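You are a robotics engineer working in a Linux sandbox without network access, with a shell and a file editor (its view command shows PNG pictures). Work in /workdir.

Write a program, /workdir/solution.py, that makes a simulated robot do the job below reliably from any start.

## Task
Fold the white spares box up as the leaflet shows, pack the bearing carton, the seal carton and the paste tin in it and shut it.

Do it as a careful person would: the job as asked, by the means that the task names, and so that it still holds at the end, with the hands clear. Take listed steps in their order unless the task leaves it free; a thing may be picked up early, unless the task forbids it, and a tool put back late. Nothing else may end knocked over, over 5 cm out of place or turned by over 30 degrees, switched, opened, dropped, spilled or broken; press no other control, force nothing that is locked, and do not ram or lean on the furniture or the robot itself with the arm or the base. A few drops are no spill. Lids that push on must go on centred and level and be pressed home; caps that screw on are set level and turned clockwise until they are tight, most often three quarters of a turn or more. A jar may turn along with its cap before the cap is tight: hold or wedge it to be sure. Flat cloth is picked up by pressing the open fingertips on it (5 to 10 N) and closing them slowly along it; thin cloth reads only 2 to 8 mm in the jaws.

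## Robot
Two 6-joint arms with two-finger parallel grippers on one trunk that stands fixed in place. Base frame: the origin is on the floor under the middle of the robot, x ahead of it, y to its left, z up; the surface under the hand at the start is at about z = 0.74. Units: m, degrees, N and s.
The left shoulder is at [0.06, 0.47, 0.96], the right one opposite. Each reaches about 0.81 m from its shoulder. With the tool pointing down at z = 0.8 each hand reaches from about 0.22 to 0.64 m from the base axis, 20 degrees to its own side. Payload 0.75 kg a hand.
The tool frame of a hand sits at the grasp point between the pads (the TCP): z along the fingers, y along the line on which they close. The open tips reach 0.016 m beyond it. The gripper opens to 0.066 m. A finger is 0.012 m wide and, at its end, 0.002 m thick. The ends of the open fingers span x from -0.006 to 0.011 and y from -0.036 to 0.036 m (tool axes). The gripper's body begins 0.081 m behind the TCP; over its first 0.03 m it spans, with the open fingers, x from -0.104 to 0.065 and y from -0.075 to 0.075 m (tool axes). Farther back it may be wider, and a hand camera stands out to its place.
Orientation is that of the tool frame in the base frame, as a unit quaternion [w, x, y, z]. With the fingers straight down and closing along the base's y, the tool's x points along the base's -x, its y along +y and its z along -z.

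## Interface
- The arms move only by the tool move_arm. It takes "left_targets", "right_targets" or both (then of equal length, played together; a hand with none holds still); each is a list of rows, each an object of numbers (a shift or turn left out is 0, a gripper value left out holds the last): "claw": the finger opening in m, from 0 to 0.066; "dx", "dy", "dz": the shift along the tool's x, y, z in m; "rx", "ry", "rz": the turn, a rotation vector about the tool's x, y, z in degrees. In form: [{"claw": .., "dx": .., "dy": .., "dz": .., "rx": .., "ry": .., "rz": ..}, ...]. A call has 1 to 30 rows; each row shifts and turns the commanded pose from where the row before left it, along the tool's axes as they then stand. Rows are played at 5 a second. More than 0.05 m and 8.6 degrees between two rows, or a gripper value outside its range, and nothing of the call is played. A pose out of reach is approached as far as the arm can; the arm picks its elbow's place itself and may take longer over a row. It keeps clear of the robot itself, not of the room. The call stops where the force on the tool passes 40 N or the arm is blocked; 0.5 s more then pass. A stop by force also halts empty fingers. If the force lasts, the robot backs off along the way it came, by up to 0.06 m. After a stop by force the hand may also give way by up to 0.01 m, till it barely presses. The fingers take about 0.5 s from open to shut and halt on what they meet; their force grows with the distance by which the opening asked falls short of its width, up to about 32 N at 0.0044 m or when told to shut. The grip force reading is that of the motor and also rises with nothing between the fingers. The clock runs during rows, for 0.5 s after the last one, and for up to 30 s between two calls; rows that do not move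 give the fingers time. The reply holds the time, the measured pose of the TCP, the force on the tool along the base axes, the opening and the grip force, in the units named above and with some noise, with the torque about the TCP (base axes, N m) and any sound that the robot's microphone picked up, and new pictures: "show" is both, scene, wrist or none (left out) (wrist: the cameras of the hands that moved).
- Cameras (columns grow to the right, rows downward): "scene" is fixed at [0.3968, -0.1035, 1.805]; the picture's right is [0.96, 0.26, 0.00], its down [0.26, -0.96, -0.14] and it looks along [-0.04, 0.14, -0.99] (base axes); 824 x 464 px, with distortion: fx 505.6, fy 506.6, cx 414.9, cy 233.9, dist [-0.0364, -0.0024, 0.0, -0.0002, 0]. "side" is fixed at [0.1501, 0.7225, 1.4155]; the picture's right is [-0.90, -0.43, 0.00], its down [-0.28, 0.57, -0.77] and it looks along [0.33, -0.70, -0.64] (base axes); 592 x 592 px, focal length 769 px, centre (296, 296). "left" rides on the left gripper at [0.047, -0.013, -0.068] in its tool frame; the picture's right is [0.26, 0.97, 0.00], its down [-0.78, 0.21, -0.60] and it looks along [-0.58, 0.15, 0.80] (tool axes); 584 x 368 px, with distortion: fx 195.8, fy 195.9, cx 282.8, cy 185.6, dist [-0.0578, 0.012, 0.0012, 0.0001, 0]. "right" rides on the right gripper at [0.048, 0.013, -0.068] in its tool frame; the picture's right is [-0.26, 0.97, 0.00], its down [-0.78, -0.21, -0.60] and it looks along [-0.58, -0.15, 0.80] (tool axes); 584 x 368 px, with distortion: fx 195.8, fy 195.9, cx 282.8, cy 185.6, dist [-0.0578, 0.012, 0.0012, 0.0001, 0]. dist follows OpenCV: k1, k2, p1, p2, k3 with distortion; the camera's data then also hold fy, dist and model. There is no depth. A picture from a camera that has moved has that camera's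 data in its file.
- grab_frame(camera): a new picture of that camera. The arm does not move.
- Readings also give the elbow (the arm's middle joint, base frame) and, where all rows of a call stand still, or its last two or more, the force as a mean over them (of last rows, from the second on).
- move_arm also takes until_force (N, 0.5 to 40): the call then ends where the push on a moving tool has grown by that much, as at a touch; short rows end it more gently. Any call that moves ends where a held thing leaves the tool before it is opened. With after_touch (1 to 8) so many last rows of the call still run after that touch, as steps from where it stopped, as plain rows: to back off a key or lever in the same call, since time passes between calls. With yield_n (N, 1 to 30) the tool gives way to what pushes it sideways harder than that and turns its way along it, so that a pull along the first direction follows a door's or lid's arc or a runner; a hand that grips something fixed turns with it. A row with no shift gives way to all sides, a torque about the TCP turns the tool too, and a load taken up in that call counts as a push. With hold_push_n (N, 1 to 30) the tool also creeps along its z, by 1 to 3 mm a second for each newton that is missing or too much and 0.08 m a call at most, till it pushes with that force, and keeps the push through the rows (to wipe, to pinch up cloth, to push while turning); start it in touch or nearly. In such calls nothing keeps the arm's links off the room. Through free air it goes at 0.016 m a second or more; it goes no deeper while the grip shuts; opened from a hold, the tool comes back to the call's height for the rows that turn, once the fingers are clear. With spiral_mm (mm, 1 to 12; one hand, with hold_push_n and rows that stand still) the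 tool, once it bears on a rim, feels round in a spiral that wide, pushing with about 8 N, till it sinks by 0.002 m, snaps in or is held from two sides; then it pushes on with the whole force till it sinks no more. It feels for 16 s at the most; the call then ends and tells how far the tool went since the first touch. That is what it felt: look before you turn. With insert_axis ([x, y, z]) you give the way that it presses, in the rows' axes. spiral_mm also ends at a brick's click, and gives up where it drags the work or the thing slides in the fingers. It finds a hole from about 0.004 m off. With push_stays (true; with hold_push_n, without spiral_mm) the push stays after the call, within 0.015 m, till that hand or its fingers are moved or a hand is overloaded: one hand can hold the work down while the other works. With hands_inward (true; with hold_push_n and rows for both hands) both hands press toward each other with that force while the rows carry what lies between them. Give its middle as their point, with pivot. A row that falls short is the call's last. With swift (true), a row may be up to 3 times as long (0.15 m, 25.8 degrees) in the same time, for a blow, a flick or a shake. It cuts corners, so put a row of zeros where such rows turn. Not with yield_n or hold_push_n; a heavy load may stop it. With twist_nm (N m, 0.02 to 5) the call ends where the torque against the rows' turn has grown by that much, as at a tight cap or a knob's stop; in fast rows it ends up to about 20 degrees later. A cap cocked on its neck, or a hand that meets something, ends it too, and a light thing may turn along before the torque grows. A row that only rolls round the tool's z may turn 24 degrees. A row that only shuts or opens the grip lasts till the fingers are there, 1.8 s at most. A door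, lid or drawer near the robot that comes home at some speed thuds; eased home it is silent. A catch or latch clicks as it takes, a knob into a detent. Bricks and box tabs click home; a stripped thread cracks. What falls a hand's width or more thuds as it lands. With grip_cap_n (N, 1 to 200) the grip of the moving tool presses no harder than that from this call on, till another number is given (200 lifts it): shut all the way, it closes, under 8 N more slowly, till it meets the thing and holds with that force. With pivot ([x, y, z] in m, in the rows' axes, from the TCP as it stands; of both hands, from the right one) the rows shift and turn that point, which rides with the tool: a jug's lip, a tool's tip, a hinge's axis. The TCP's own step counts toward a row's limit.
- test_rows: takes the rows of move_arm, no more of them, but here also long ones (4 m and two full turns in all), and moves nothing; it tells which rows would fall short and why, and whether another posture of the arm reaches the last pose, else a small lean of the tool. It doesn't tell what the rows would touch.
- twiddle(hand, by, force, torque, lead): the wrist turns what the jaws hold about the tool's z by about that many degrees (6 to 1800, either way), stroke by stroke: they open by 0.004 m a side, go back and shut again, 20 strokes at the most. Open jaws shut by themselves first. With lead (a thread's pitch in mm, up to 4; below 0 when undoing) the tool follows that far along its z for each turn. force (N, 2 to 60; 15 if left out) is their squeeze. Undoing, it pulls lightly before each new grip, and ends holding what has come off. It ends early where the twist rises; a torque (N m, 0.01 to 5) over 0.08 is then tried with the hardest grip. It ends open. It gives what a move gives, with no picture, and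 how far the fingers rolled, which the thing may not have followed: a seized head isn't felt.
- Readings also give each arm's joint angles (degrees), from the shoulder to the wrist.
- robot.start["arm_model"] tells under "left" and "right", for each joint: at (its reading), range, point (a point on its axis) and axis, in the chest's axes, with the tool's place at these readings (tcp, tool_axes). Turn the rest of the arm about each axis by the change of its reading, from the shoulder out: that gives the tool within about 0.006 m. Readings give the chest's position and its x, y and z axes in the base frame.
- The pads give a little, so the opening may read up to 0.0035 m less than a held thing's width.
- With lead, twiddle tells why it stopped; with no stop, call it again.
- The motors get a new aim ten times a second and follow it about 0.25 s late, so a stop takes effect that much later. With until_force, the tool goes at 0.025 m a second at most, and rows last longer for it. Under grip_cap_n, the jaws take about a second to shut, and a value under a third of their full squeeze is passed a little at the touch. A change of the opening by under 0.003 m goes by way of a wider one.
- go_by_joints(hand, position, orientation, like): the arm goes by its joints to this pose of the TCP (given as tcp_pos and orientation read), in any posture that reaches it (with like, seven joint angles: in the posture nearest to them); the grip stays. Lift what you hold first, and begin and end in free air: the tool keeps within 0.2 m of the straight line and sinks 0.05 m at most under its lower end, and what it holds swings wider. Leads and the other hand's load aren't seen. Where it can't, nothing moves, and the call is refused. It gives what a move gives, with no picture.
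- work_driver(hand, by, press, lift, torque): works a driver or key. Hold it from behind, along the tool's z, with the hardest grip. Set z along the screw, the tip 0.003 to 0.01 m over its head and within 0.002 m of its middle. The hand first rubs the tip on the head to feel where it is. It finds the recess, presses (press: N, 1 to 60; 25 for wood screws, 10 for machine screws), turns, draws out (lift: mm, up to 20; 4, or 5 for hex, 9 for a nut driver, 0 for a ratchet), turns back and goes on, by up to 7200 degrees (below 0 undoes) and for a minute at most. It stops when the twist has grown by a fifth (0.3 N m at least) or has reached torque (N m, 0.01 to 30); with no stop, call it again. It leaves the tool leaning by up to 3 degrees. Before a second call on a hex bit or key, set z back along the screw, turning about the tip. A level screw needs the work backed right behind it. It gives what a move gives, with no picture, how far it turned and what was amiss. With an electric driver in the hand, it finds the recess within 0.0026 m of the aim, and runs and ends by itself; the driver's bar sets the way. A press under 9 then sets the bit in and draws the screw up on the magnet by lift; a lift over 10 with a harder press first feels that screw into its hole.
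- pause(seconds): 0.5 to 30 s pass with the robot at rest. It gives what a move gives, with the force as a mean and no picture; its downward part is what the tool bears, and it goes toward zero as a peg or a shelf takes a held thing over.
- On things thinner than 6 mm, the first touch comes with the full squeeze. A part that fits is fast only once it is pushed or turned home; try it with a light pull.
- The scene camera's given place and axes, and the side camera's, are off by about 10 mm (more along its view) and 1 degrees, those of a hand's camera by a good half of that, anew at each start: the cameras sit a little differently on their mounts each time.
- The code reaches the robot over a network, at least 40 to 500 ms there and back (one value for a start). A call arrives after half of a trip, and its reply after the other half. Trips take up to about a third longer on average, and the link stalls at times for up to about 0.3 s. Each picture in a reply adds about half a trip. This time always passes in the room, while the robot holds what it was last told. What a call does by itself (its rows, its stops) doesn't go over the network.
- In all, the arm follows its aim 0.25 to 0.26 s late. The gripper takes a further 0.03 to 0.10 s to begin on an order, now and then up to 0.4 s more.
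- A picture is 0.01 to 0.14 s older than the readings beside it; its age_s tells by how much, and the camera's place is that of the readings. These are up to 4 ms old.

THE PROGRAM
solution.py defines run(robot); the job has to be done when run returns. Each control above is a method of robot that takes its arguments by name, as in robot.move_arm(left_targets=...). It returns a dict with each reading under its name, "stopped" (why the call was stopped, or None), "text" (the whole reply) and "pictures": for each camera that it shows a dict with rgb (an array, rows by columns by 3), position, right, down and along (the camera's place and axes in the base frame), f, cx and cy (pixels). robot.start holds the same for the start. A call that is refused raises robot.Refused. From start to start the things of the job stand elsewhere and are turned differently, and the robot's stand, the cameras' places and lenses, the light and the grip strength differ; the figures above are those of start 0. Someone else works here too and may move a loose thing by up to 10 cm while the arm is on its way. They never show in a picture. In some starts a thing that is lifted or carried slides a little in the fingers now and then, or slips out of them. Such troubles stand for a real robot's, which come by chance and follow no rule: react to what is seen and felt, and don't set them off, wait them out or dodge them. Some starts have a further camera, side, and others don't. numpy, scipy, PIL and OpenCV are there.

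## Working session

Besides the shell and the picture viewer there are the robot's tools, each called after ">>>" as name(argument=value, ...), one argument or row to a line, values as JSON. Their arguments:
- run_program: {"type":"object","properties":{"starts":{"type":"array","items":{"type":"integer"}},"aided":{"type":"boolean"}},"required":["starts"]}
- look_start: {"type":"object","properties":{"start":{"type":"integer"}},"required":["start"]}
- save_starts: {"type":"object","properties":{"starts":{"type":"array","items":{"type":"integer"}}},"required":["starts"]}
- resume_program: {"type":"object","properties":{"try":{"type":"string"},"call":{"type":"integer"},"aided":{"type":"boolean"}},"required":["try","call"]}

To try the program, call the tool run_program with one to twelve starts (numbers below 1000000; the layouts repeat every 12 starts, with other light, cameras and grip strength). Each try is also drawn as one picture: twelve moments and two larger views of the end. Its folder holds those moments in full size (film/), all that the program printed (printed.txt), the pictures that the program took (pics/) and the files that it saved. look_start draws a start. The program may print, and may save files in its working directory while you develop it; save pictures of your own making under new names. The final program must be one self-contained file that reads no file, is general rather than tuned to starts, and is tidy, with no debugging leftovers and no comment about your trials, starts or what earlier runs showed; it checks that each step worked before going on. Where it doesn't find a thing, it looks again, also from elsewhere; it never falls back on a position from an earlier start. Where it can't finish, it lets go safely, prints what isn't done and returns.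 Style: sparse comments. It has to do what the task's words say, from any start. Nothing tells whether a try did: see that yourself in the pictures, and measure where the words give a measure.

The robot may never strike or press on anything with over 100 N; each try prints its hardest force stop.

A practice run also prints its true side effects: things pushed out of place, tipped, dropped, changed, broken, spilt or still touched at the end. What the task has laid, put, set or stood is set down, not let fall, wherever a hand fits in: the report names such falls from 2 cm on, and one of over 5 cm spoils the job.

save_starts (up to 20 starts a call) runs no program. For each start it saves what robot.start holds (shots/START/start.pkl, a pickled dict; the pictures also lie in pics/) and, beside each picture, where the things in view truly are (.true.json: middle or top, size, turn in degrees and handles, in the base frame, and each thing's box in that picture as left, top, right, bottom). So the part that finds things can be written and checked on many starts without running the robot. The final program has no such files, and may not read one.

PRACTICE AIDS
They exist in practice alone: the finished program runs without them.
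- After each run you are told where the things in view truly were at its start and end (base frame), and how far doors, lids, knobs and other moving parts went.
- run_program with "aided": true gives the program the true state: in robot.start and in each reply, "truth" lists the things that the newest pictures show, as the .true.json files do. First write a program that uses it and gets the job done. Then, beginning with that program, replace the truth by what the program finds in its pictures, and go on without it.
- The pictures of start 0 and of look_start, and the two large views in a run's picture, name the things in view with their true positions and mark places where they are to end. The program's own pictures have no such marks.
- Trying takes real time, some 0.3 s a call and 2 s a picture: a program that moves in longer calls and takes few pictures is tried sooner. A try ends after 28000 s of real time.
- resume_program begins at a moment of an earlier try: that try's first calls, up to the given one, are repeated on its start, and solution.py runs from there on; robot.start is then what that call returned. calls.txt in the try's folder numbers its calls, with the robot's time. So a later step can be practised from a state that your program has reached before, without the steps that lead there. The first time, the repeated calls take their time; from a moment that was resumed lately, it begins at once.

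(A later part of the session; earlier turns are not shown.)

```bash
cd /workdir && cat src/c_see.py src/cc_scene.py
```

```text
# ---------------------------------------------------------------- pictures

class Picture:
    def __init__(self, data):
        self.rgb = np.asarray(data['rgb'])
        u, _, v = np.linalg.svd(np.array([data['right'], data['down'], data['along']], float).T)
        self.given = self.pose = pose(u @ v, data['position'])
        self.focal = np.array([data['f'], data.get('fy', data['f'])])
        self.centre = np.array([data['cx'], data['cy']])
        self.dist = np.array(data.get('dist', np.zeros(5)), float)
        self.soft = cv2.GaussianBlur(self.rgb.astype(np.float32), (0, 0), .7)
        value = self.soft.max(2)
        dark = (value < .33 * np.percentile(value, 95)).astype(np.uint8)
        self.dark = cv2.dilate(cv2.morphologyEx(dark, cv2.MORPH_OPEN, np.ones((7, 7))), np.ones((9, 9)))

    def project(self, points, camera=None):
        T = self.pose if camera is None else camera
        c = (points - T[:3, 3]) @ T[:3, :3]
        depth = np.maximum(c[..., 2], np.hypot(c[..., 0], c[..., 1]) / 3 + 1e-6)
        x, y = c[..., 0] / depth, c[..., 1] / depth
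        k1, k2, p1, p2, k3 = self.dist
        r = np.minimum(x * x + y * y, 4)
        g = 1 + r * (k1 + r * (k2 + r * k3))
        bent = [x * g + 2 * p1 * x * y + p2 * (r + 2 * x * x), y * g + p1 * (r + 2 * y * y) + 2 * p2 * x * y]
        return np.stack(bent, -1) * self.focal + self.centre

    def on_plane(self, uv, z):
        x, y = cv2.undistortPoints(((uv - self.centre) / self.focal)[None, None], np.eye(3), self.dist)[0, 0]
        ray = self.pose[:3, :3] @ [x, y, 1]
        return self.pose[:3, 3] + ray * (z - self.pose[2, 3]) / min(ray[2], -.01)

    def shows(self, uv, margin=4):
        return np.all((uv > margin) & (uv < np.array(self.rgb.shape[1::-1]) - 1 - margin), -1)

    def clear(self, uv):
        return self.shows(uv) & (map_coordinates(self.dark, uv.T[::-1], order=0, cval=1).T == 0)

    def edges(self, points, along, reach, camera=None, of_fingers=False):
        """Seeks, across model edges, the step from light on the right hand to dark on the left."""
        uv = self.project(points, camera)
        t = unit(self.project(points + 1e-5 * along, camera) - uv + 1e-12)
        index = np.flatnonzero(self.shows(uv))
        uv, n = uv[index], np.c_[t[index, 1], -t[index, 0]]
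        s = np.arange(-reach - 1, reach + 1.01, .5)
        line = (uv[:, None] + s[:, None] * n[:, None]).T[::-1]
        v = map_coordinates(self.soft[..., 2], line, order=1, mode='nearest').T
        fall = v[:, :-2] - v[:, 2:]
        if not of_fingers:
            fall *= map_coordinates(self.dark, line, order=0, cval=1).T[:, 1:-1] == 0
        s, rows = s[1:-1], np.arange(len(index))
        k = np.argmax(fall * np.exp(-.5 * (s / reach) ** 2), 1).clip(1, len(s) - 2)
        before, peak, after = fall[rows, k - 1], fall[rows, k], fall[rows, k + 1]
        shift = s[k] + .5 * np.clip(.5 * (before - after) / np.minimum(before - 2 * peak + after, -1e-6), -1, 1)
        good = (peak > 8) & (before > 0) & (after > 0)
        return index[good], (uv + shift[:, None] * n)[good], n[good]

    def from_above(self, xs, ys, z):
        X, Y = np.meshgrid(xs, ys)
        uv = self.project(np.stack([X, Y, np.full_like(X, z)], -1)).astype(np.float32)
        return cv2.remap(self.soft, uv[..., 0], uv[..., 1], cv2.INTER_LINEAR)


# The box frame: origin under the middle of the floor, y toward the front wall, z up; figures in mm.
OUTLINE = [(0, 187.3), (30, 187.3), (32, 190.3), (62, 190.3), (64, 187.3), (80.5, 187.3), (83.3, 139),
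           (83.3, 132.5), (86.5, 132.5), (86.5, 78.5), (89.2, 78.5), (89.2, 137), (125, 137), (135, 117),
           (135, 78.5), (137, 78.5), (137, -78.5), (135, -78.5), (135, -117), (125, -137), (89.2, -137),
           (89.2, -78.5), (86.5, -78.5), (86.5, -133), (82.7, -133), (82.7, -138.2), (94.7, -142.5),
           (106.2, -153.6), (116.8, -170), (124.6, -185.5), (124.6, -262.2), (82.7, -278.5), (82.7, -285.5),
           (77.2, -285.5), (65.4, -328), (0, -328)]
SLOT = [(29, 72.2), (65, 72.2), (65, 76.4), (29, 76.4)]
FINGER_EDGES = [((9.9, 13.1, -25), (5, 2.2, 0)), ((5, 0, 0), (-4.7, 0, 0)), ((-4.7, 0, 0), (-21.2, 4.6, -45))]


def blank_edges():
    points, along = [], []
    for line in (OUTLINE, SLOT):
        for a, b in zip(np.array(line[:-1], float), np.array(line[1:], float)):
            length = norm(b - a)
            if length > 5.5:
                for s in np.linspace(2, length - 2, max(2, int(length / 4))) / length:
                    for m in (1, -1):
                        points.append(np.r_[(a + s * (b - a)) * [m, 1] * MM, CARD])
                        along.append(np.r_[(b - a) / length * [1, m], 0])
    return np.array(points), np.array(along)


def finger_edges(opening):
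    points, along = [], []
    for m in (1, -1):
        for a, b in np.array(FINGER_EDGES) * MM:
            for s in np.linspace(.15, .85, 8):
                points.append((a + s * (b - a) + [0, opening / 2, 0]) * [1, m, 1])
                along.append(unit(b - a) * [m, 1, m])
    return np.array(points), np.array(along)


EDGE_POINTS, EDGE_ALONG = blank_edges()


def fit_camera(picture, points, along, camera, reaches, slack=(.1, .02), of_fingers=False):
    """Moves a camera till the model's edges lie on the picture's. Gives it and the matches that fit."""
    x, slack = np.zeros(6), np.repeat(slack, 3)
    for reach in reaches:
        index, uv, n = picture.edges(points, along, reach, camera @ nudge(x), of_fingers)

        def misfit(x):
            across = ((picture.project(points[index], camera @ nudge(x)) - uv) * n).sum(1)
            return np.r_[across, x / slack * reach / 2]

        x = least_squares(misfit, x, loss='cauchy', f_scale=reach / 5, x_scale=slack, max_nfev=15).x
    good = np.abs(misfit(x)[:-6]) < 1
    return camera @ nudge(x), (points[index[good]], uv[good], n[good])


def seek_camera(picture, points, along, camera):
    """As fit_camera, from several starts, till most of the edges in view match."""
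    best = (0, None)
    for x, y in sorted(product((0, -.022, .022, -.044, .044), repeat=2), key=norm)[:21]:
        for reaches in ((14, 8, 5, 3, 2), (30, 20, 12, 8, 5, 3, 2)):
            fitted, found = fit_camera(picture, points, along, pose(p=[x, y, 0]) @ camera, reaches)
            share = len(found[0]) / (picture.clear(picture.project(points, fitted)).sum() + 25)
            best = max(best, (share, found), key=lambda b: b[0])
            if share > .73:
                return best
    return best


def find_blank(picture):
    """Place (x, y, yaw) of the flat blank, sought over the whole table, and how well it matches."""
    cell = .004
    xs, ys = np.arange(-.2, 1.1, cell), np.arange(-.95, .8, cell)
    view = picture.from_above(xs, ys, TABLE)
    pale = np.log(view[..., 2] + 20)
    lit = cv2.erode((view.max(2) > .4 * np.percentile(view.max(2), 97)).astype(np.uint8), np.ones((5, 5)))

    def slopes(image):
        image = cv2.GaussianBlur(image, (0, 0), 1.2)
        return np.dstack([cv2.Sobel(image, cv2.CV_32F, 1, 0), cv2.Sobel(image, cv2.CV_32F, 0, 1)])

    seen = slopes(pale) * lit[..., None]
    seen /= norm(seen, axis=2, keepdims=True) + .25
    half = np.array(OUTLINE) + [0, 70]
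    shape = np.r_[half, half[::-1] * [-1, 1]] * MM / cell
    best = (-1, None)
    for yaw in np.radians(np.arange(-180, 180, 2.5)):
        R = rot('z', yaw)[:2, :2]
        drawn = cv2.fillPoly(np.zeros((145, 145), np.uint8), [np.int32((shape @ R.T + 72) * 16)], 1, shift=4)
        pattern = slopes(drawn.astype(np.float32))
        match = cv2.matchTemplate(seen, pattern, cv2.TM_CCORR) / norm(pattern, axis=2).sum()
        _, score, _, (i, j) = cv2.minMaxLoc(match)
        if score > best[0]:
            best = (score, np.r_[[xs[i + 72], ys[j + 72]] + R @ [0, .07], yaw])
    return best[1], best[0]


def fit_blank(picture, place, reaches=(6, 4, 2, 2)):
    for reach in reaches:
        B = on_table(place)
        index, uv, n = picture.edges(carry(B, EDGE_POINTS), EDGE_ALONG @ B[:3, :3].T, reach)
        if len(index) < 20:
            return place, 0

        def misfit(x):
            return ((picture.project(carry(on_table(x), EDGE_POINTS[index])) - uv) * n).sum(1)

        place = least_squares(misfit, place, loss='cauchy', f_scale=reach / 4, x_scale=[.1, .1, 1]).x
    return place, (np.abs(misfit(place)) < 1).sum() / len(EDGE_POINTS)


def fit_arm(arm, views, finger_views):
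    """Joint zeros, base, tip and camera mount that explain all that the hand's camera saw."""
    spread = np.r_[np.radians([.7, .7, .7, 2, 2, 3, .5, .5, .7]), .015, .015, .006, [.001] * 3,
                   np.radians([.5] * 3), [.004] * 3]

    def misfit(x):
        errors = x * spread
        eye, parts = arm.eye(errors), [x * .6]
        for picture, q, (points, uv, n) in views:
            across = ((picture.project(points, arm.true(q, errors) @ eye) - uv) * n).sum(1) - .2
            parts.append(across * np.sqrt(12 / len(points)))
        for picture, (points, uv, n) in finger_views:
            parts.append(((picture.project(points, eye) - uv) * n).sum(1) / np.sqrt(len(finger_views)))
        return np.concatenate(parts)

    fit = least_squares(misfit, arm.errors / spread, loss='soft_l1', max_nfev=20)
    arm.errors = fit.x * spread
    return [norm(part) / np.sqrt(12) for part in np.split(fit.fun[21:], np.cumsum([len(v[2][0]) for v in views]))[:-1]]


def learn(arm, picture, points, along, views, finger_views):
    _, fingers = fit_camera(picture, *finger_edges(arm.opening), arm.eye(), (20, 12, 8, 4, 2), (.01, .01), True)
    if len(fingers[0]) > 40:
        finger_views.append((picture, fingers))
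    share, found = seek_camera(picture, points, along, arm.tip @ arm.eye())
    if share > .45:
        views.append((picture, arm.q, found))
        misfits = fit_arm(arm, views, finger_views)
        if max(misfits) > .7 and len(views) > 1:
            del views[np.argmax(misfits)]
            fit_arm(arm, views, finger_views)


# ---------------------------------------------------------------- the table and what lies on it

CELL = .004
XS, YS = np.arange(0, 1.1, CELL), np.arange(-.95, .8, CELL)
WHITE, WOOD = np.array([220, 217, 210]), np.array([170, 145, 112])


def tint(rgb):
    level = np.log(rgb + 5)
    return level[..., :2] - level[..., 1:]


def features(rgb):
    return np.dstack([tint(rgb), .8 * np.log(rgb[..., 1] + 5)])


def disc(radius):
    return cv2.getStructuringElement(cv2.MORPH_ELLIPSE, (2 * radius + 1,) * 2)


def opened(mask):
    return cv2.morphologyEx(mask.astype(np.uint8), cv2.MORPH_OPEN, disc(2)) > 0


def patches(mask, least):
    count, labels, stats, _ = cv2.connectedComponentsWithStats(mask.astype(np.uint8))
    return [labels == k for k in range(1, count) if stats[k, cv2.CC_STAT_AREA] >= least]


def hull(mask):
    return cv2.convexHull(cv2.findNonZero(mask.astype(np.uint8)))[:, 0]


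def cells(points):
    return (np.asarray(points)[..., :2] - [XS[0], YS[0]]) / CELL


def read_map(values, points):
    return map_coordinates(values, np.moveaxis(cells(points), -1, 0)[::-1], order=1, mode='nearest')


def covered(polygon):
    return cv2.fillPoly(np.zeros((len(YS), len(XS)), np.uint8), [np.int32(np.round(polygon))], 1) > 0


def away_from(mask):
    return cv2.distanceTransform((~mask).astype(np.uint8), cv2.DIST_L2, 5) * CELL


def blank_outline(place):
    return carry(on_table(place), np.pad(mirrored(OUTLINE), ((0, 0), (0, 1))) * MM)


class Tabletop:
    """Where the table is and where it is bare, from a picture with the flat blank in it."""

    def __init__(self, picture, place):
        view = picture.from_above(XS, YS, TABLE)
        colour, value = cv2.GaussianBlur(tint(view), (0, 0), 1.2), view.max(2)
        off_blank = away_from(covered(cells(blank_outline(place))))
        lit = value > .45 * np.median(value[off_blank == 0])
        levels = np.dstack([colour * [1.3, 1], .25 * cv2.GaussianBlur(np.log(value + 5), (0, 0), .7)]).astype(np.float32)
        change = norm(cv2.morphologyEx(levels, cv2.MORPH_GRADIENT, disc(1)), axis=2)
        beside = lit & (off_blank > .016) & (off_blank < .04)
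        even = lit & (off_blank > .004) & (change < max(.02, 2.2 * np.percentile(change[beside], 35)))
        wood, white = np.median(colour[beside & even], 0), np.median(colour[lit & (off_blank == 0)], 0)
        parts = [p for p in patches(cv2.erode(even.astype(np.uint8), disc(2)), 50)
                 if (p & beside).any() and norm(np.median(colour[p & beside], 0) - wood) < .07]
        touching = np.array([(p & beside).sum() for p in parts])
        core = np.any(np.array(parts)[touching > .15 * touching.max()], 0)
        bare = away_from(core) < .015
        table = covered(hull(bare | (away_from(off_blank > 0) > .06)))
        self.depth = away_from(~table) - away_from(table)
        weights = cv2.GaussianBlur(np.dstack([levels, np.ones_like(value)]) * core[..., None], (0, 0), 12)
        plain = norm(levels - weights[..., :3] / (weights[..., 3:] + 1e-9), axis=2) < .06
        self.clutter = opened(~bare & ~plain & (off_blank > .02) & (self.depth > .015))
        pale = opened(lit & ~bare & (off_blank > .02) & (norm(colour - white, axis=2) < .17))
        rims = [sheet & (away_from(bare) < .016) & (self.depth > .02) for sheet in patches(pale, 1200)]
        rim = max(rims, key=lambda r: (r & (off_blank < .25)).sum(), default=np.zeros(1))
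        self.boards = [self.board(rim, place)] if rim.sum() > 40 else []
        self.bare = bare

    @staticmethod
    def board(rim, place):
        """A block for the leaflet, which leans back from the edge that it stands on."""
        rim = np.argwhere(rim)[:, ::-1] * CELL + [XS[0], YS[0]]
        best = (0,)
        for a in np.arctan2(*place[1::-1]) + np.radians(np.arange(-45, 46)):
            depth, along = (rim @ rot('z', a)[:2, :2]).T
            foot = depth < np.percentile(depth, 3) + .012
            best = max(best, (foot.sum(), a, np.percentile(depth, 3), along[foot].min(), along[foot].max()))
        _, a, depth, low, high = best
        foot = pose(rot('z', a)) @ pose(rot('y', np.radians(25)), [depth, (low + high) / 2, TABLE])
        return foot @ pose(p=[.06, 0, .16]), np.array([.06, max(.21, .42 - (high - low) / 2), .17])

    def forget(self, item):
        self.clutter &= away_from(covered(cells(carry(on_table(item.place), item.ring())))) > .03

    def inside(self, points):
        return read_map(self.depth, points)

    def clear(self, points):
        return read_map(away_from(self.clutter) - away_from(~self.clutter), points)


class Item:
    """A thing to be packed, known by its size and its print."""

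    def __init__(self, name, size, colour, is_round=False):
        self.name, self.size, self.colour, self.is_round = name, np.array(size) * MM, np.array(colour), is_round
        self.place, self.packed = None, False

    def ring(self, scale=1.):
        if self.is_round:
            ring = [(np.cos(a) / 2, np.sin(a) / 2, 0) for a in np.linspace(0, 2 * np.pi, 24, endpoint=False)]
        else:
            ring = [(-.5, -.5, 0), (.5, -.5, 0), (.5, .5, 0), (-.5, .5, 0)]
        return np.array(ring) * self.size * scale

    def block(self):
        return on_table(self.place) @ pose(p=(CARD * self.packed + self.size[2] / 2) * UP), self.size / 2

    def likeness(self, yaw, foot, ground):
        """How it looks from above at 1 mm a pixel, when its foot seems shifted by so much."""
        R, drawn = rot('z', yaw), np.full((168, 168, 3), ground, np.float32)
        top = self.ring() @ R.T
        if self.is_round:
            layers = (np.r_[top, top + foot], .55 * WHITE), (top, .85 * WHITE), (self.ring(.87), self.colour)
        else:
            label = (self.ring([.88, .58, 0]) - [0, .13 * self.size[1], 0]) @ R.T
            layers = (np.r_[top, top + foot], .7 * self.colour), (top, self.colour), (label, .92 * WHITE)
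        for points, colour in layers:
            cv2.fillConvexPoly(drawn, cv2.convexHull(np.int32((points[:, :2] * 2000 + 83.5) * 8)), colour.tolist(), shift=3)
        return features(cv2.GaussianBlur(cv2.resize(drawn, (84, 84), interpolation=cv2.INTER_AREA), (0, 0), 1.5))

    def match(self, picture, x, y, z, ground, yaws):
        near = np.arange(-59.5, 60) * MM
        seen = features(picture.from_above(x + near, y + near, z))
        sight, found = picture.pose[:3, 3] - [x, y, z - self.size[2]], []
        for yaw in [0.] if self.is_round else yaws:
            pattern = self.likeness(yaw, sight * self.size[2] / sight[2], ground)
            u, v = cv2.minMaxLoc(cv2.matchTemplate(seen, pattern, cv2.TM_CCOEFF_NORMED))[3]
            own = norm(pattern - pattern[0, 0], axis=2) > .001
            a, b = (unit((f[own] - f[own].mean(0)).ravel() + 1e-9) for f in (pattern, seen[v:v + 84, u:u + 84]))
            found.append((a @ b, (x + (u - 18) * MM, y + (v - 18) * MM, yaw)))
        return max(found)

    def sight(self, picture, table, middle, reach, on_card=False):
        """The best match within reach of a point: its score and its place."""
        z, ground = TABLE + self.size[2] + CARD * on_card, WHITE * .85 if on_card else WOOD
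        xs, ys = (np.arange(c - reach - .06, c + reach + .06, CELL) for c in middle[:2])
        view = picture.from_above(xs, ys, z)
        around = cv2.medianBlur(view.astype(np.uint8), 31).astype(np.float32)
        hue = unit(tint(self.colour) - tint(ground))
        along, across = np.moveaxis((tint(view) - tint(around)) @ [[hue[0], -hue[1]], [hue[1], hue[0]]], -1, 0)
        strength = np.clip(along - np.abs(across) - .08, 0, .6) * (np.minimum(view.max(2), around.max(2)) > 30)
        strength = cv2.morphologyEx(cv2.GaussianBlur(strength, (0, 0), 4), cv2.MORPH_TOPHAT, disc(14))
        strength *= table.inside(np.stack(np.meshgrid(xs, ys), -1)) > -.02
        best = (0, (0, 0, 0))
        for _ in range(12):
            _, peak, _, (i, j) = cv2.minMaxLoc(strength[15:-15, 15:-15])
            cv2.circle(strength, (i + 15, j + 15), 11, 0, -1)
            if peak < .015 or best[0] > .72:
                break
            found = self.match(picture, xs[i + 15], ys[j + 15], z, ground, np.radians(range(0, 360, 15)))
            if found[0] > best[0] - .15:
                x, y, yaw = found[1]
                best = max(best, self.match(picture, x, y, z, ground, yaw + np.radians(np.arange(-12, 12.1, 1.5))))
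        return best[0], np.array(best[1])


def spares():
    return [Item('bearing carton', (58, 34, 19), (55, 120, 80)), Item('seal carton', (56, 46, 18), (220, 125, 55)),
            Item('paste tin', (44, 44, 19), (65, 100, 145), True)]
```

```bash
cd /workdir && cat src/d_move.py src/e_plan.py src/ee_watch.py
```

```text
# ---------------------------------------------------------------- moving

def evenly(stations, pace):
    steps = []
    for a, b in zip(stations, stations[1:]):
        n = max(steps_between(a.pose, b.pose, pace, 3), int(abs(b.claw - a.claw) / .0031))
        steps += [a.toward(b, s).opened(a.claw + s * (b.claw - a.claw)) for s in np.arange(1, n + 1) / n]
    return steps


class Body:
    def __init__(self, robot):
        self.robot = robot
        self.left, self.right = self.arms = Arm('left'), Arm('right')
        self.clicks, self.carrying = 0, False
        self.note(robot.start)

    def note(self, reply):
        self.reply = reply
        self.clicks += sum(line.count('click') for line in reply['text'].split('\n') if line.startswith('heard'))
        for arm in self.arms:
            arm.read(reply)
        return reply

    def jump(self, arm, q):
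        """Goes by joints; afterwards the commanded pose is known exactly."""
        T = forward(arm.hand, q - drag(q)[0])
        x, y, z, w = Rotation.from_matrix(T[:3, :3]).as_quat()
        like = np.degrees(q)
        like[[0, 3, 5]] *= -SIDE[arm.hand]
        self.note(self.robot.go_by_joints(hand=arm.hand, position=T[:3, 3].tolist(),
                                          orientation=[float(v) for v in (w, x, y, z)],
                                          like=np.insert(like, 2, 0).tolist()))
        arm.command, arm.step = T, Step(arm.true(q), arm.claw)
        arm.way, arm.trim = np.zeros(6), np.zeros(6)

    def play(self, paths, **options):
        """paths: for each arm that moves, equally many steps."""
        poses = {arm: [arm.command] + arm.commands(steps) for arm, steps in paths.items()}
        aims = []
        for arm in paths:
            arm.at_rest = False
        for k in range(len(next(iter(paths.values())))):
            n = max(steps_between(p[k], p[k + 1], .04, 7.5) for p in poses.values())
            aims += [{arm: (blend(p[k], p[k + 1], i / n), paths[arm][k].claw) for arm, p in poses.items()}
                     for i in range(1, n + 1)]
        while aims:
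            targets = {arm.hand + '_targets': [arm.row_to(*a[arm]) for a in aims[:30]] for arm in paths}
            stopped = self.note(self.robot.move_arm(**targets, **options))['stopped']
            if not stopped:
                aims = aims[30:]
                continue
            for arm in paths:
                arm.command = forward(arm.hand, arm.q)
            if 'left the tool' not in stopped or self.carrying:
                for arm in paths:
                    arm.step, arm.way, arm.trim = Step(arm.tip, arm.claw), np.zeros(6), np.zeros(6)
                raise Stopped('an arm was ' + stopped)
            aims = aims[int(re.search(r'row (\d+)', stopped)[1]) - 1:]
            aims[:0] = [{arm: (blend(arm.command, T, s), claw) for arm, (T, claw) in aims[0].items()} for s in (.33, .67)]
            for arm in paths:
                arm.claw = -1

    def move(self, arm, stations, pace=.015, degrees=6, **options):
        """Straight lines through the stations."""
        steps = []
        for a, b in zip([arm.step] + stations, stations):
            n = steps_between(a.pose, b.pose, pace, degrees)
            steps += [a.toward(b, (k + 1) / n) for k in range(n)]
        self.play({arm: steps}, **options)

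    def glide(self, arm, stations, pace=.004, **options):
        """As move, but the fingers open or shut evenly on the way."""
        self.play({arm: evenly([arm.step] + stations, pace)}, **options)

    def track(self, arm, stations, pace=.004):
        """As glide, but bit by bit, making up for what the joints lag."""
        steps = evenly([arm.step] + stations, pace)
        for k in range(0, len(steps), 4):
            self.play({arm: steps[k:k + 4]})
            arm.make_up(.7)
        self.settle(arm, .002, 2)

    def swing(self, arm, q, claw):
        start = arm.joints(arm.step.pose)
        n = int(np.max(np.abs(q - start) / np.radians([4, 4, 5, 7, 7, 7]))) + 1
        self.play({arm: [Step(arm.true(start + (q - start) * (k + 1) / n), claw) for k in range(n)]})

    def settle(self, arm, within=.001, tries=3):
        for _ in range(tries):
            if norm((arm.tip - arm.step.pose)[:3, 3]) < within:
                break
            arm.make_up()
            self.play({arm: [arm.step]})

    def grip(self, arm, claw, **options):
        arm.claw, arm.step = claw, arm.step.opened(claw)
        self.note(self.robot.move_arm(**{arm.hand + '_targets': [{'claw': float(claw)}]}, **options))

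    def look(self, camera):
        return Picture(self.robot.grab_frame(camera=camera)['pictures'][camera])


# ---------------------------------------------------------------- choosing ways

class Plan(NamedTuple):
    cost: float
    steps: list
    detail: tuple = ()
    arm: Arm = None
    balls: np.ndarray = None


def parked(hand):
    return np.radians([-5 * SIDE[hand], -15, 112, 0, 83, 0])


def withdrawn(hand):
    return np.radians([25 * SIDE[hand], -42, 125, 0, 97, 0])


def bearing(arm, point):
    return np.degrees(np.arctan2(*(point[:2] - shoulder(arm.hand)[:2])[::-1]))


def corner(R, claw, finger, point, toward=-UP):
    """The step that brings the leading corner of a fingertip (-1, 1, or 0 for either) to a point."""
    corners = np.array([(x, m * claw / 2, 0) for x in (-.005, .005) for m in ((finger,) if finger else (1, -1))]) @ R.T
    behind = (corners @ toward).max() - corners @ toward
    weights = np.exp(-behind / .0005)
    lead = weights @ (corners + behind[:, None] * toward) / weights.sum()
    return Step(pose(R, point - lead), claw, spot=lead @ R)


def apart(way, stands):
    """For each stand of one arm's spheres, the gap to the other arm's spheres all along its way."""
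    way, points = way.reshape(-1, len(RADII), 3), stands.reshape(-1, 3)
    gaps = np.min([(cdist(points, spheres) - RADII).min(1) for spheres in way], 0)
    return (gaps.reshape(stands.shape[:-1]) - RADII).min(-1)


class Planner(Body):
    def other(self, arm):
        return self.left if arm is self.right else self.right

    def card(self, but=(), **angles):
        return slabs(self.place, {**self.angles, **angles}, but)

    def room(self):
        deck = pose(p=[-.12, 0, .735]), np.array([.3, .7, .1])
        loose = [item.block() for item in self.items if item.place is not None and item is not self.wanted]
        return [deck] + self.table.boards + [(T, half - .007) for T, half in loose]

    def rank(self, arm, plans, card, card_for_fingers=()):
        """Those of the plans that the arm can follow without hitting anything, the best first."""
        if not plans:
            return []
        q, centres = balls(arm, np.array([[s.pose for s in p.steps] for p in plans]),
                           np.array([[s.claw for s in p.steps] for p in plans]))
        q[..., 1] += .04 * (centres[..., 0, 2] < TABLE + .015)
        slack = np.degrees(np.minimum(q - LOW, HIGH - q).min((1, 2)))
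        bend = np.degrees(q[..., 4].min(1))
        leap = np.degrees(np.abs(np.diff(q, axis=1)).max((1, 2), initial=0))
        index = np.flatnonzero((slack > 0) & (bend > 14) & (leap < 70))
        centres = centres[index]
        hand, fingers = centres[..., FINGERS:, :], centres[..., :FINGERS, :]
        gap = np.min([(distance(centres, self.room()) - RADII).min((1, 2)) - .008,
                      (hand[..., 2] - RADII[FINGERS:]).min((1, 2)) - TABLE - .004,
                      (distance(hand, card) - RADII[FINGERS:]).min((1, 2)),
                      (distance(fingers, card_for_fingers) - RADII[:FINGERS]).min((1, 2))], 0)
        cost = (np.array([plans[i].cost for i in index]) + 2 * np.maximum(0, 10 - slack[index])
                + np.maximum(0, 30 - bend[index]) + 1500 * np.maximum(0, .012 - gap))
        return [plans[index[k]]._replace(cost=cost[k], arm=arm, balls=centres[k]) for k in np.argsort(cost) if gap[k] > 0]

    def holds(self, arm, spots):
        """Ways to press shut fingers on one of the spots (x, y, cost) of the box frame."""
        plans = []
        for x, y, cost in spots:
            point = carry(on_table(self.place), [x * MM, y * MM, CARD])
            azimuth, cost = bearing(arm, point), cost + 3000 * max(0, .03 - self.table.inside([point])[0])
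            for lean, skew, roll in product((8, 22, 35, 46), range(-90, 91, 30), range(-135, 136, 45)):
                step = corner(aim(azimuth + skew, lean, roll), 0., 0, point)
                plans.append(Plan(cost + .3 * lean + .02 * abs(roll), [step], (x, y, lean, skew, roll)))
        return plans

    def choose(self, what, plans, card, spots=(), swept=(), arms=None):
        """The best plan for either arm; with spots, also a hold for the other hand that is out of its way."""
        found = []
        for arm in arms or self.arms:
            ranked = self.rank(arm, plans, card) if arm.ready else []
            if not spots:
                found += [(plan.cost, plan, None) for plan in ranked[:1]]
            elif ranked and self.other(arm).ready:
                walls = [s for s in self.card() + list(swept) if s[0][2, 3] > TABLE + CARD]
                holds = self.rank(self.other(arm), self.holds(self.other(arm), spots), walls, walls)
                for plan in ranked[:4] if holds else ():
                    gaps = apart(plan.balls, np.array([hold.balls[0] for hold in holds]))
                    found += [(plan.cost + hold.cost + 1000 * max(0, .035 - gap), plan, hold)
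                              for hold, gap in zip(holds, gaps) if gap > .015]
        if not found:
            raise OutOfReach(f'no arm can get at the {what}')
        return min(found, key=lambda f: f[0])[1:]

    def travel(self, arm, step):
        """Up, across by the joints and down to the step, as low as leaves room."""
        blocks, other = self.room() + self.card(), self.other(arm)
        standing = balls(other, other.tip, other.opening)[1]
        best = None
        for height in TABLE + np.array([.085, .12, .16, .2, .25]):
            a, b = (s.raised(max(0, height - s.pose[2, 3])) for s in (arm.step.pressing(0), step))
            if best and not (arm.reaches(a.pose) and arm.reaches(b.pose)):
                break
            way = np.array([arm.true(q) for q in np.linspace(arm.joints(a.pose), arm.joints(b.pose), 25)])
            centres = balls(arm, way, np.full(len(way), WIDE))[1]
            gap = min((distance(centres, blocks) - RADII).min(), apart(centres, standing),
                      (centres[..., 2] - RADII).min() - TABLE - .025)
            if best is None or gap > best[0] + .002:
                best = gap, a, b
            if gap > .025:
                break
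        _, a, b = best
        if a.pose[2, 3] > arm.step.pose[2, 3] + .003:
            self.move(arm, [a])
        self.swing(arm, arm.joints(b.pose), step.claw)
        if b.pose[2, 3] > step.pose[2, 3]:
            self.move(arm, [step], pace=.012)

    def park(self, arm):
        if not arm.at_rest:
            self.travel(arm, Step(arm.true(parked(arm.hand)), WIDE))
            self.jump(arm, parked(arm.hand))
            arm.at_rest = True

    def withdraw(self):
        for arm in self.arms:
            self.park(arm)
            self.jump(arm, withdrawn(arm.hand))

    def back_off(self):
        """Lets go and draws both hands back along their fingers."""
        self.carrying, self.wanted = False, None
        for arm in sorted(self.arms, key=lambda a: norm(a.step.push)):
            for slant in (.5, 2, 0) if not arm.at_rest else ():
                step = Step(arm.tip, min(WIDE, arm.opening + .02 * (arm.opening > .001)))
                try:
                    away = step.shifted(.05 * unit(slant * UP - step.pose[:3, 2]))
                    self.move(arm, [step] * 3 + [away], pace=.008, grip_cap_n=200)
                    break
                except Stopped:
                    continue

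    def leave(self):
        for act in (self.back_off, lambda: self.park(self.left), lambda: self.park(self.right)):
            try:
                act()
            except (Failed, self.robot.Refused):
                continue

    def press(self, hold, force):
        step = hold.steps[0]
        self.travel(hold.arm, step.raised(.012))
        self.peek(hold.arm)
        self.move(hold.arm, [step.raised(-.001), step.raised(-.001).pressing(force)], pace=.005)

    def release(self, arm):
        step = arm.step.pressing(0)
        self.move(arm, [step, step.raised(.004), step.raised(.03)])


# ---------------------------------------------------------------- watching

class Watcher(Planner):
    def view(self, point, across=np.zeros(3), far=.19):
        """A picture of a point from the hand that gets there best, if possible at right angles to `across`."""
        found, card = [], self.card()
        for arm in (a for a in self.arms if a.ready):
            plans, eye = [], arm.eye()[:3, 3]
            ray = unit([.016, 0, 0] - eye)
            for lean, skew, roll, more in product(range(0, 41, 10), (-40, 0, 40), (0, -90, 90), (0, .04, .09)):
                R = aim(bearing(arm, point) + skew, lean, roll)
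                step = Step(pose(R, point - R @ (eye + (far + more) * ray)), WIDE)
                plans.append(Plan(.3 * lean + .03 * (abs(skew) + abs(roll)) + 250 * more + 50 * (R @ ray @ across) ** 2
                                  + 6 * arm.at_rest + 20 * norm(point - shoulder(arm.hand)), [step]))
            found += self.rank(arm, plans, card, [(T, half + .025) for T, half in card])[:1]
        if not found:
            raise OutOfReach('no hand camera can get near enough')
        plan = min(found, key=lambda p: p.cost)
        self.park(self.other(plan.arm))
        self.travel(plan.arm, plan.steps[0])
        return self.glance(plan.arm)

    def glance(self, arm):
        self.play({arm: [arm.step]})
        picture = self.look(arm.hand)
        picture.pose, picture.hand, picture.balls = arm.tip @ arm.eye(), (arm.tip, arm.opening), self.spheres(self.other(arm))
        return picture

    def spheres(self, *arms):
        return np.concatenate([np.c_[balls(arm, arm.tip, arm.opening)[1], RADII] for arm in arms])

    def scene(self):
        picture = self.look('scene')
        picture.pose, picture.balls = self.scene_pose, self.spheres(*self.arms)
        return picture

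    def locate(self, *parts):
        """Finds out where the box is now and how far these parts of it are folded."""
        name, pictures = (*parts, 'floor')[0], []
        T = folded(self.place, self.angles)[name]
        try:
            pictures.append(self.view(carry(T, np.r_[np.mean(PANELS[name][3], 0) * MM, 0]), T[:3, 2] * bool(parts), .19 if parts else .24))
        except OutOfReach:
            pass
        for arm in self.arms:
            self.park(arm)
        self.measure([self.scene()] + pictures, parts)

    def measure(self, pictures, parts):
        pass

    def stayed(self, picture):
        return True

    def peek(self, arm):
        if not self.stayed(self.glance(arm)):
            raise Stopped('the box is not where it was')
```

```bash
cd /workdir && cat src/f_fold.py src/g_lid.py
```

```text
# ---------------------------------------------------------------- folding

FLAP = {'side': 50.5, 'wing': 41.9, 'tuck': 42.5, 'inner': 51.5}
ALONG = {'side+': (-60, -30, 0, 30, 60), 'side-': (-60, -30, 0, 30, 60), 'wing-': (-10, 15, 40),
         'wing+': (10, -15, -40), 'tuck': (-45, 0, 45), 'inner': (-12, 0, 12)}
SIDES = ('side-', 'side+')
HALF = CARD / MM / 2
LEANS = range(-40, 41, 10)


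def heading(degrees):
    return np.array([np.cos(np.radians(degrees)), np.sin(np.radians(degrees))])


def outside(radius, angle):
    """A point on a flap's outer face, in the cross section of its crease."""
    return radius * heading(angle) + HALF * heading(angle - 90)


def moment(angle, rest):
    return .0058 * np.clip(angle - rest, 0, 9 + .4 * angle)


class Section(NamedTuple):
    """A cross section of a crease, and how a hand stands in it. Lengths in mm, outward and up from the crease."""
    hinge: np.ndarray
    along: float
    lean: float
    roll: float

    @property
    def cost(self):
        return .3 * abs(self.lean) + .015 * self.lean ** 2 + .05 * abs(self.along)

    def step(self, point, tilt, opening=0, finger=0, push=(0, 0)):
        """The inner (-1) or outer (1) fingertip at the point, the hand tilted in over the parent panel."""
        R = self.hinge[:3, :3]
        hand = rot('y', -np.radians(tilt)) @ rot('x', np.radians(self.lean)) @ axes(-UP, [self.roll, 0, 0])
        at = carry(self.hinge, np.array([point[0], self.along, point[1]]) * MM)
        return corner(R @ hand, opening * MM, finger * self.roll, at)._replace(push=R @ [push[0], 0, push[1]])


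def span(length, foot, tilt, angle):
    """The opening at which the outer finger meets a flap while the inner one stands `foot` inside the crease."""
    inner = np.array([-foot, HALF + 2 * heading(tilt)[1]])
    if angle - tilt > 85:
        return (HALF - inner @ heading(angle - 90)) / heading(angle - tilt)[1]
    return (outside(length, angle) - inner) @ heading(tilt - 5)


def pinch_path(length, rest, top, goal):
    """Where the inner finger stands, and the tilts, openings and angles of a flap that is pinched and tilted up."""
    first = -3.2 if rest < 35 else 5
    foot = min(8 if rest < 1 else 44, 62 - span(length, 0, first, rest))
    tilts = np.linspace(first, top, 5)
    across = length * heading(rest - first)[1] + foot * (heading(tilts)[1] - heading(first)[1])
    angles = tilts + np.degrees(np.arcsin(np.minimum(across / length, .93)))
    last = goal if rest > 55 else min(goal, top + 84) if rest > 25 else angles[-1]
    return foot, [(t, span(length, foot, t, a), a) for t, a in zip(np.r_[tilts, top], np.r_[angles, last])]


def stroke_steps(section, length, rest, goal, tilt):
    """The outer finger's pad hooks a flap's edge and takes it up; then its tip lays it over."""
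    def at(angle, back=(0, 0)):
        bite = min(np.interp(angle, [100, 150], [14, 9]), outside(length, angle)[1] - 1)
        point = outside(length - 1.5, angle) - bite * heading(max(angle, 85 + tilt)) + back
        extra = np.interp(angle, [135, 160], [0, .35])
        force = (.85 * moment(angle, rest) + extra) / ((length - bite * (angle > 90)) * MM)
        push = force * (heading(angle + 90) if angle > 90 else heading(180) / heading(angle)[1])
        return section.step(point, tilt, np.interp(angle, [80, 150], [66, 16]), 1, push)

    return [at(rest, (7, 25)), at(rest, (7, 0))] + [at(a) for a in np.linspace(rest, goal, 13)]


class Folder(Watcher):
    def hinge(self, name):
        H = on_table(self.place) @ crease(name)
        return H @ pose(p=[-.00325, 0, 0]) if name == 'inner' else H

    def rest(self, name):
        return self.angles.get(name, 0) + (self.angles.get('top', 0) if name == 'inner' else 0)

    def sections(self, name, alongs=None):
        return [Section(self.hinge(name), *way) for way in product(alongs or ALONG[name], LEANS, (1, -1))]

    def pinch(self, name, goal=172):
        """One finger holds the blank down beside the crease, the other takes the flap up by its edge."""
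        length, rest, plans = FLAP[name.strip('+-')], self.rest(name), []
        flat = rest < 4
        for top in (40, 33, 26) if rest > 55 else (33, 26) if flat else (47, 40, 33, 26):
            foot, path = pinch_path(length, rest, top, goal)
            plans += [Plan(s.cost - top, [s.step((-foot, HALF), t, o, -1) for t, o, _ in path], (s, foot, path))
                      for s in self.sections(name)]
        plan, _ = self.choose(name, plans, self.card(family(name)))
        arm, (section, foot, path) = plan.arm, plan.detail
        self.trace(name, arm, section[1:], foot, path[-1])

        def at(tilt, opening, up=-1, force=17, inward=0):
            return section.step((-foot, HALF + up), tilt, opening, -1, (-inward, -force))

        def nip(tilt, opening, squeeze=8 if flat else 5):
            return at(tilt, opening, force=force, inward=4).opened((opening - squeeze) * MM)

        first, width, _ = path[0]
        wide, force = min(66, width + 4), 17
        self.travel(arm, at(first, wide, 12 + length * heading(rest)[1], 0))
        self.peek(arm)
        self.move(arm, [at(first, wide, force=0), at(first, wide)], pace=.005)
        self.move(arm, [nip(first, width).pressing(17)] * 4 + [nip(first, width)] * 2, grip_cap_n=12 if flat else 7)
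        self.trace(name, arm)
        for k in range(4):
            (t0, o0, _), (t1, o1, _) = path[k:k + 2]
            force -= np.clip(norm(arm.force) - 28, 0, 3)
            n = int(max((t1 - t0) / (1 if flat else 2), (o0 - o1) / 2)) + 1
            self.move(arm, [nip(t, o) for t, o in np.linspace((t0, o0), (t1, o1), n + 1)[1:]])
            self.trace(name, arm)
        top, last, _ = path[-1]
        if last + 3 < arm.opening / MM < span(length, foot, top, top + 52):
            self.move(arm, [nip(top, o, 2.5) for o in np.arange(last, arm.opening / MM, 3.05)[::-1]], grip_cap_n=200)
            self.trace(name, arm)
        self.glide(arm, [at(t, min(66, o + 2), 0, 9, 1) for t, o, _ in path[4:0:-1]] + [at(first, 66, 4, 0)],
                   pace=.008, grip_cap_n=200)
        self.angles[name] = min(90, 2 * rest + 10)

    def stroke(self, name, goal):
        """Lays a side over, so far that it springs back to upright, while the other hand holds the floor."""
        length, rest = FLAP['side'], self.rest(name)
        plans = [Plan(s.cost + abs(tilt), stroke_steps(s, length, rest, goal, tilt), (s, tilt))
                 for s in self.sections(name) for tilt in (0, -12)]
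        away = -np.sign(PANELS[name][1][0])
        spots = [(away * x, y, .1 * x) for x in (0, 40) for y in (-60, 0, 60)]
        plan, hold = self.choose(name, plans, self.card(family(name)), spots, self.card(**{name: 150}))
        arm, steps = plan.arm, plan.steps
        self.trace(name, arm, plan.detail[0][1:], plan.detail[1], hold.detail)
        self.press(hold, 16)
        self.travel(arm, steps[0])
        self.peek(arm)
        for k in range(1, 15, 2):
            self.glide(arm, steps[k:k + 2], pace=.005)
            self.trace(name, arm)
        for _ in range(4):
            short = arm.tip[2, 3] - arm.step.pose[2, 3]
            if short < .001 or norm(arm.force) > 31:
                break
            self.move(arm, [arm.step._replace(push=arm.step.push - min(5, 1 + short / MM) * UP)])
            self.trace(name, arm)
        self.move(arm, [s.pressing(0) for s in steps[:6:-1] + [steps[7].raised(.04)]], pace=.01)
        self.angles[name] = 86
        self.release(hold.arm)

    def fold_ear(self, name):
        """Grips an ear from above and turns it about its crease while the other hand holds the blank."""
        side, rest = PANELS[name][0], self.rest(name)

        def at(angle, azimuth, lean, roll):
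            ear = folded(self.place, {side: self.rest(side), name: angle})[name] @ crease(name)
            R = aim(azimuth, lean, 0) @ aim(azimuth, 0, 0).T @ axes(-UP, roll * ear[:3, 2])
            return Step(pose(R, ear[:3, 3] + .05 * ear[:3, 0] + .009 * UP), 0.)

        ways = [(*lean, roll) for lean in [(0, 0)] + list(product((-50, 50), (4, 8, 12))) for roll in (1, -1)]
        plans = [Plan(3 * way[1] - goal, [at(a, *way) for a in np.linspace(rest, goal, 13)], (way, goal))
                 for way, goal in product(ways, (169, min(168, rest + 120)))]
        end = -np.sign(PANELS[name][1][1])
        spots = [(x, end * y, .1 * y) for x in (-40, 0, 40) for y in (45, 110)[:1 if self.rest('front') > 8 and end > 0 else 2]]
        if self.rest('front') < 8:
            spots += [(x, y, 25) for x in (-65, 0, 50) for y in (110, 165)]
        plan, hold = self.choose(name, plans, self.card(), spots)
        arm, steps, (way, goal) = plan.arm, plan.steps, plan.detail
        self.trace(name, arm, way, goal, hold.detail)
        self.press(hold, 14)
        self.travel(arm, steps[0].opened(.04))
        self.settle(arm, .002, 2)
        self.glide(arm, [steps[0]] * 3)
        for k in (1, 5, 9):
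            self.move(arm, steps[k:k + 4])
            self.trace(name, arm)
        self.move(arm, steps[-1:] * 8 + [at(a, *way) for a in np.linspace(goal, min(.6 * goal, 91), 7)])
        self.glide(arm, [arm.step.opened(.035)] * 3)
        self.move(arm, [arm.step.raised(.045)])
        self.angles[name] = .56 * goal
        self.release(hold.arm)

    def roll_front(self):
        """Raises the front wall from below, rolls the inner wall over the ears and nips it till its tabs click."""
        def steps(s):
            under = [s.step((116, 30), -36)] + [s.step(r * heading(a) + [HALF, 0], tilt, push=f * heading(a + 90)) for r, a, tilt, f in (
                (114, -.5, -36, 0), (101, 0, -36, 0), (92, 15, -38, 1), (78, 30, -44, 1), (58, 42, -48, 2), (40, 56, -48, 2), (36, 70, -48, 3), (38, 82, -48, 4))]
            over = [s.step(point, tilt, opening, -1, push) for point, tilt, opening, push in (
                ((7, 54), -48, 20, (-4, 0)), ((-3, 72), -50, 32, (-3, 0)), ((-16, 79), -50, 44, (-3, 0)), ((-29, 68), -42, 46, (-2, -3)),
                ((-35, 53), -25, 44, (-2, -4)), ((-36, 38), -8, 41, (-1, -5)), ((-32, 23), -4, 35, (0, -7)),
                ((-24, 12), -2, 27, (0, -7)), ((-7, 11), 0, 8.5, (0, -5)))]
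            return under + over

        presses, plans = self.presses(), []
        for s in self.sections('front', (-35, -25, 25, 35)) if presses else ():
            way = steps(s)
            gaps = apart(balls(self.left, way[-1].pose, way[-1].claw)[1], np.array([p.balls for p in presses])).min(1)
            costs = [p.cost for p in presses] + 1000 * np.maximum(0, .035 - gaps) + 1000 * (gaps < .012)
            if s.roll > 0 and costs.min() < 1000:
                plans.append(Plan(s.cost + costs.min(), way, (s, presses[np.argmin(costs)])))
        swept = self.card(front=90, top=45, inner=45)
        spots = [(x, y, .4 * abs(x - 30) - .3 * y) for x in (-30, 0, 15, 30, 45) for y in (-50, -40, -30, -20)]
        plan, hold = self.choose('front wall', plans, self.card(family('front')), spots, swept, [self.left])
        arm, self.clicks = plan.arm, 0
        self.trace('front', arm, plan.detail[0][1:], hold.detail, plan.detail[1].detail)
        self.press(hold, 17)
        self.travel(arm, plan.steps[0])
        self.peek(arm)
        for k in range(1, 18, 4):
            self.glide(arm, plan.steps[k:k + 4])
            self.trace('front', arm, full=True)
        self.grip(arm, .0085)
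        self.release(hold.arm)
        self.press_top(arm, plan.detail[1])
        self.move(arm, [arm.step.pressing(0).opened(.03)] * 3 + [arm.step.pressing(0).opened(.03).raised(.06)])
        self.angles.update(dict(front=89.5, top=85, inner=94) if self.clicks else dict(front=55, top=30, inner=65))

    def presses(self):
        B, plans = on_table(self.place), []
        for along, lean, tilt, roll in product((-.07, -.055, .055, .07), range(-45, 46, 5), (0, 9, 17), (90, -90)):
            R = B[:3, :3] @ rot('x', np.radians(tilt)) @ aim(0, lean, roll)
            plans.append(Plan(.3 * abs(lean) + .8 * tilt, [Step(pose(R, carry(B, [along, .079, z])), 0.) for z in (.055, .095)],
                              (along * 1000, lean, tilt, roll)))
        return self.rank(self.right, plans, self.card(front=90, top=90, inner=90))

    def press_top(self, nipper, plan):
        """Presses on the top of the nipped front wall, which sinks its tabs into their slots."""
        B, arm = on_table(self.place), plan.arm
        y = carry(inv(B), nipper.tip[:3, 3])[1] + nipper.opening / 2 - .0065
        step = plan.steps[0].shifted((y - .079) * B[:3, 1])
        self.trace('top', arm, y * 1000)
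        self.travel(arm, step.raised(.03).shifted(-.1 * B[:3, 1]))
        self.move(arm, [step.raised(.03), step.raised(.01)])
        self.settle(arm)
        self.trace('top', nipper, full=True)
        for force in (0, 8, 14, 19, 24):
            self.move(arm, [step.pressing(force)] * 2, pace=.004)
            self.trace('top', arm, full=True)
            if self.clicks > 1 or norm(arm.force) > 32:
                break
        self.grip(nipper, 0.)
        self.trace('top', nipper, full=True)
        self.release(arm)
        self.move(arm, [arm.step.shifted(-.1 * B[:3, 1])])

    def slide(self, place):
        """Takes the blank to another place by a side that stands up."""
        motions = [blend(on_table(self.place), on_table(place), s) @ inv(on_table(self.place)) for s in np.linspace(0, 1, 7)]
        plans = []
        for name in SIDES:
            rest = self.rest(name)
            for s in self.sections(name) if rest > 50 else ():
                step = s.step(33 * heading(rest), .8 * (rest - 90))
                plans.append(Plan(s.cost - rest, [step._replace(pose=M @ step.pose) for M in motions], s))
        plan, _ = self.choose('box', plans, [])
        arm, first, last = plan.arm, plan.steps[0], plan.steps[-1]
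        self.trace('slide', arm, plan.detail[1:], place * [1000, 1000, 57.3])
        self.travel(arm, first.opened(.045).shifted(-.035 * first.pose[:3, 2]))
        self.peek(arm)
        self.move(arm, [first.opened(.045)])
        self.glide(arm, [first, first, first.raised(.002)])
        self.move(arm, [s.raised(.002) for s in plan.steps], pace=.006, degrees=2)
        self.settle(arm, .002, 2)
        self.trace('slide', arm)
        self.move(arm, [last] + [last.opened(.045)] * 3 + [last.opened(.045).shifted(-.04 * last.pose[:3, 2])])
        self.place = place


# ---------------------------------------------------------------- the lid

def on_lid(back, lid, radius):
    return 51.5 * heading(back) + outside(radius, back + lid)


class Closer(Folder):
    def clamp(self):
        """Holds the tray by its finished front wall."""
        plan, _ = self.choose('front wall', [Plan(s.cost, [s.step((-3.3, 33), -8)]) for s in self.sections('front', (0,))],
                              self.card(), arms=[self.left])
        step = plan.steps[0]
        self.travel(self.left, step.opened(.045).raised(.035))
        self.peek(self.left)
        self.move(self.left, [step.opened(.045)])
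        self.glide(self.left, [step] * 3 + [step.pressing(8)])

    def unclamp(self):
        step = self.left.step.pressing(0)
        self.move(self.left, [step] + [step.opened(.04)] * 3 + [step.opened(.04).raised(.04)])

    def lift_lid(self):
        """Turns the lid up by a wing, so that it springs back to well above the table."""
        def at(angle):
            return folded(self.place, {'lid': angle})['lid']

        plans, rest = [], self.rest('lid') + self.rest('back')
        for m, lean, roll in product((1, -1), (30, 38, 46), (1, -1)):
            inward = np.radians(self.rest('wing+' if m > 0 else 'wing-') - 87)
            grip = pose(rot('x', np.radians(lean)) @ rot('y', -m * inward) @ axes(-UP, [roll, 0, 0]), [m * (.084 - .025 * inward), -.21, .026])
            plans.append(Plan(0, [Step(at(a) @ grip, 0.) for a in np.linspace(rest, 64, 7)] + [Step(at(32) @ grip, 0.)], (m, lean, roll)))
        plan, _ = self.choose('lid', plans, self.card(), arms=[self.right])
        arm, steps = plan.arm, plan.steps
        self.trace('lid', arm, plan.detail)
        self.clamp()
        self.travel(arm, steps[0].opened(.04))
        self.glide(arm, [steps[0]] * 3)
        self.move(arm, steps[:7], pace=.006)
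        self.trace('lid', arm, full=True)
        self.move(arm, steps[5:3:-1] + steps[7:], pace=.006)
        self.glide(arm, [arm.step.opened(.03)] * 3)
        self.move(arm, [arm.step.shifted(-.05 * arm.step.pose[:3, 2])])
        self.angles['lid'] = 25
        self.unclamp()

    def raise_back(self):
        """Gets under the lid, stands it up, and goes on down to the back wall and raises that."""
        def steps(s):
            first = self.rest('back') + self.rest('lid')
            under = min(50, (on_lid(0, first, 152.5)[1] - 4) / heading(65)[1]) * heading(65)
            edge = [on_lid(.12 * (a - first), a - .12 * (a - first), 152.5) - under for a in np.linspace(first, 65, 4)]
            lid = [(point, 0, 0) for point in [edge[0] + [55, 0]] + edge + [on_lid(9, 68, 70)]]
            wall = [(r * heading(a) + [HALF, 0], f, a) for r, a, f in ((72, 32, 1), (58, 42, 2), (40, 56, 2), (36, 70, 3), (38, 88, 5))]
            return [s.step(point, -48, push=f * heading(a + 90)) for point, f, a in lid + wall]

        plans = [Plan(s.cost, steps(s), s) for s in self.sections('back', (0,))]
        plan, _ = self.choose('back wall', plans, self.card(family('back')), arms=[self.right])
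        arm, steps = plan.arm, plan.steps
        self.trace('lid', arm, plan.detail[1:])
        self.clamp()
        self.travel(arm, steps[0])
        for k in range(1, 11, 2):
            self.move(arm, steps[k:k + 2], pace=.006)
            self.trace('lid', arm, full=True)
        self.move(arm, [s.pressing(0) for s in steps[:-5:-1]] + [plan.detail.step((170, 45), -48)], pace=.008)
        self.angles.update(back=30, lid=32)
        self.unclamp()

    def shut(self):
        """One hand backs the front wall, then steers the tuck in. The other holds the back wall up and takes the lid over."""
        def over(m):
            B = on_table(self.place)
            return [corner(B[:3, :3] @ aim(azimuth, lean, 90 * (m - 1) - roll), .062, m, carry(B, np.array([0, -83 - back, z]) * MM),
                           B[:3, 1])._replace(push=push * B[:3, 1] - down * UP)
                    for back, z, azimuth, lean, roll, push, down in (
                (130, 41, 72, 50, 0, 0, 0), (45, 41, 72, 50, 0, 0, 0), (12, 41, 72, 50, 0, 3, 0), (0, 41, 72, 50, 0, 6, 0),
                (0, 41, 72, 52, 35, 6, 0), (0, 40, 90, 52, 90, 6, 0), (0, 40, 90, 31, 90, 5, 0), (3, 40, 90, 31, 90, 0, 0),
                (2, 40, 90, 23, 90, 4, 2), (1, 40, 90, 17, 90, 5, 5), (0, 40, 90, 13, 90, 4, 10))]

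        def steer(s):
            return [s.step(point, -40, push=push) for point, push in (
                ((15, 40), (0, 0)), ((2, 40), (0, 0)), ((20, 45), (0, 0)), ((20, 80), (0, 0)), ((4, 72), (0, 0)), ((-13, 57), (-4, 0)))]

        plan, _ = self.choose('lid', [Plan(0, over(m), (0, m)) for m in (1, -1)], self.card(family('back')))
        stop, _ = self.choose('front wall', [Plan(s.cost, steer(s), s) for s in self.sections('front', (0,))], self.card())
        self.trace('lid', plan.arm, plan.detail[1:], stop.detail[1:])
        self.travel(stop.arm, stop.steps[0])
        self.move(stop.arm, stop.steps[1:2], pace=.004)
        arm = plan.arm
        self.travel(arm, plan.steps[0])
        self.move(arm, plan.steps[1:2])
        for part in (plan.steps[2:4], plan.steps[4:6], plan.steps[6:8]):
            self.track(arm, part)
            self.trace('lid', arm, full=True)
        self.move(stop.arm, stop.steps[2:5], pace=.005)
        self.trace('lid', stop.arm, full=True)
        self.peek(stop.arm)
        self.track(stop.arm, stop.steps[5:], pace=.003)
        self.trace('lid', stop.arm, full=True)
        for step in plan.steps[8:10]:
            self.track(arm, [step])
            self.trace('lid', arm, full=True)
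        self.move(stop.arm, stop.steps[3:4])
        self.trace('lid', stop.arm, full=True)
        self.glide(arm, plan.steps[10:], pace=.005)
        self.trace('lid', arm, full=True)
        self.release(arm)
        self.move(arm, [arm.step.shifted(on_table(self.place)[:3, :3] @ [0, -.06, .06])])
        self.angles.update(back=89, lid=92, tuck=88)
```

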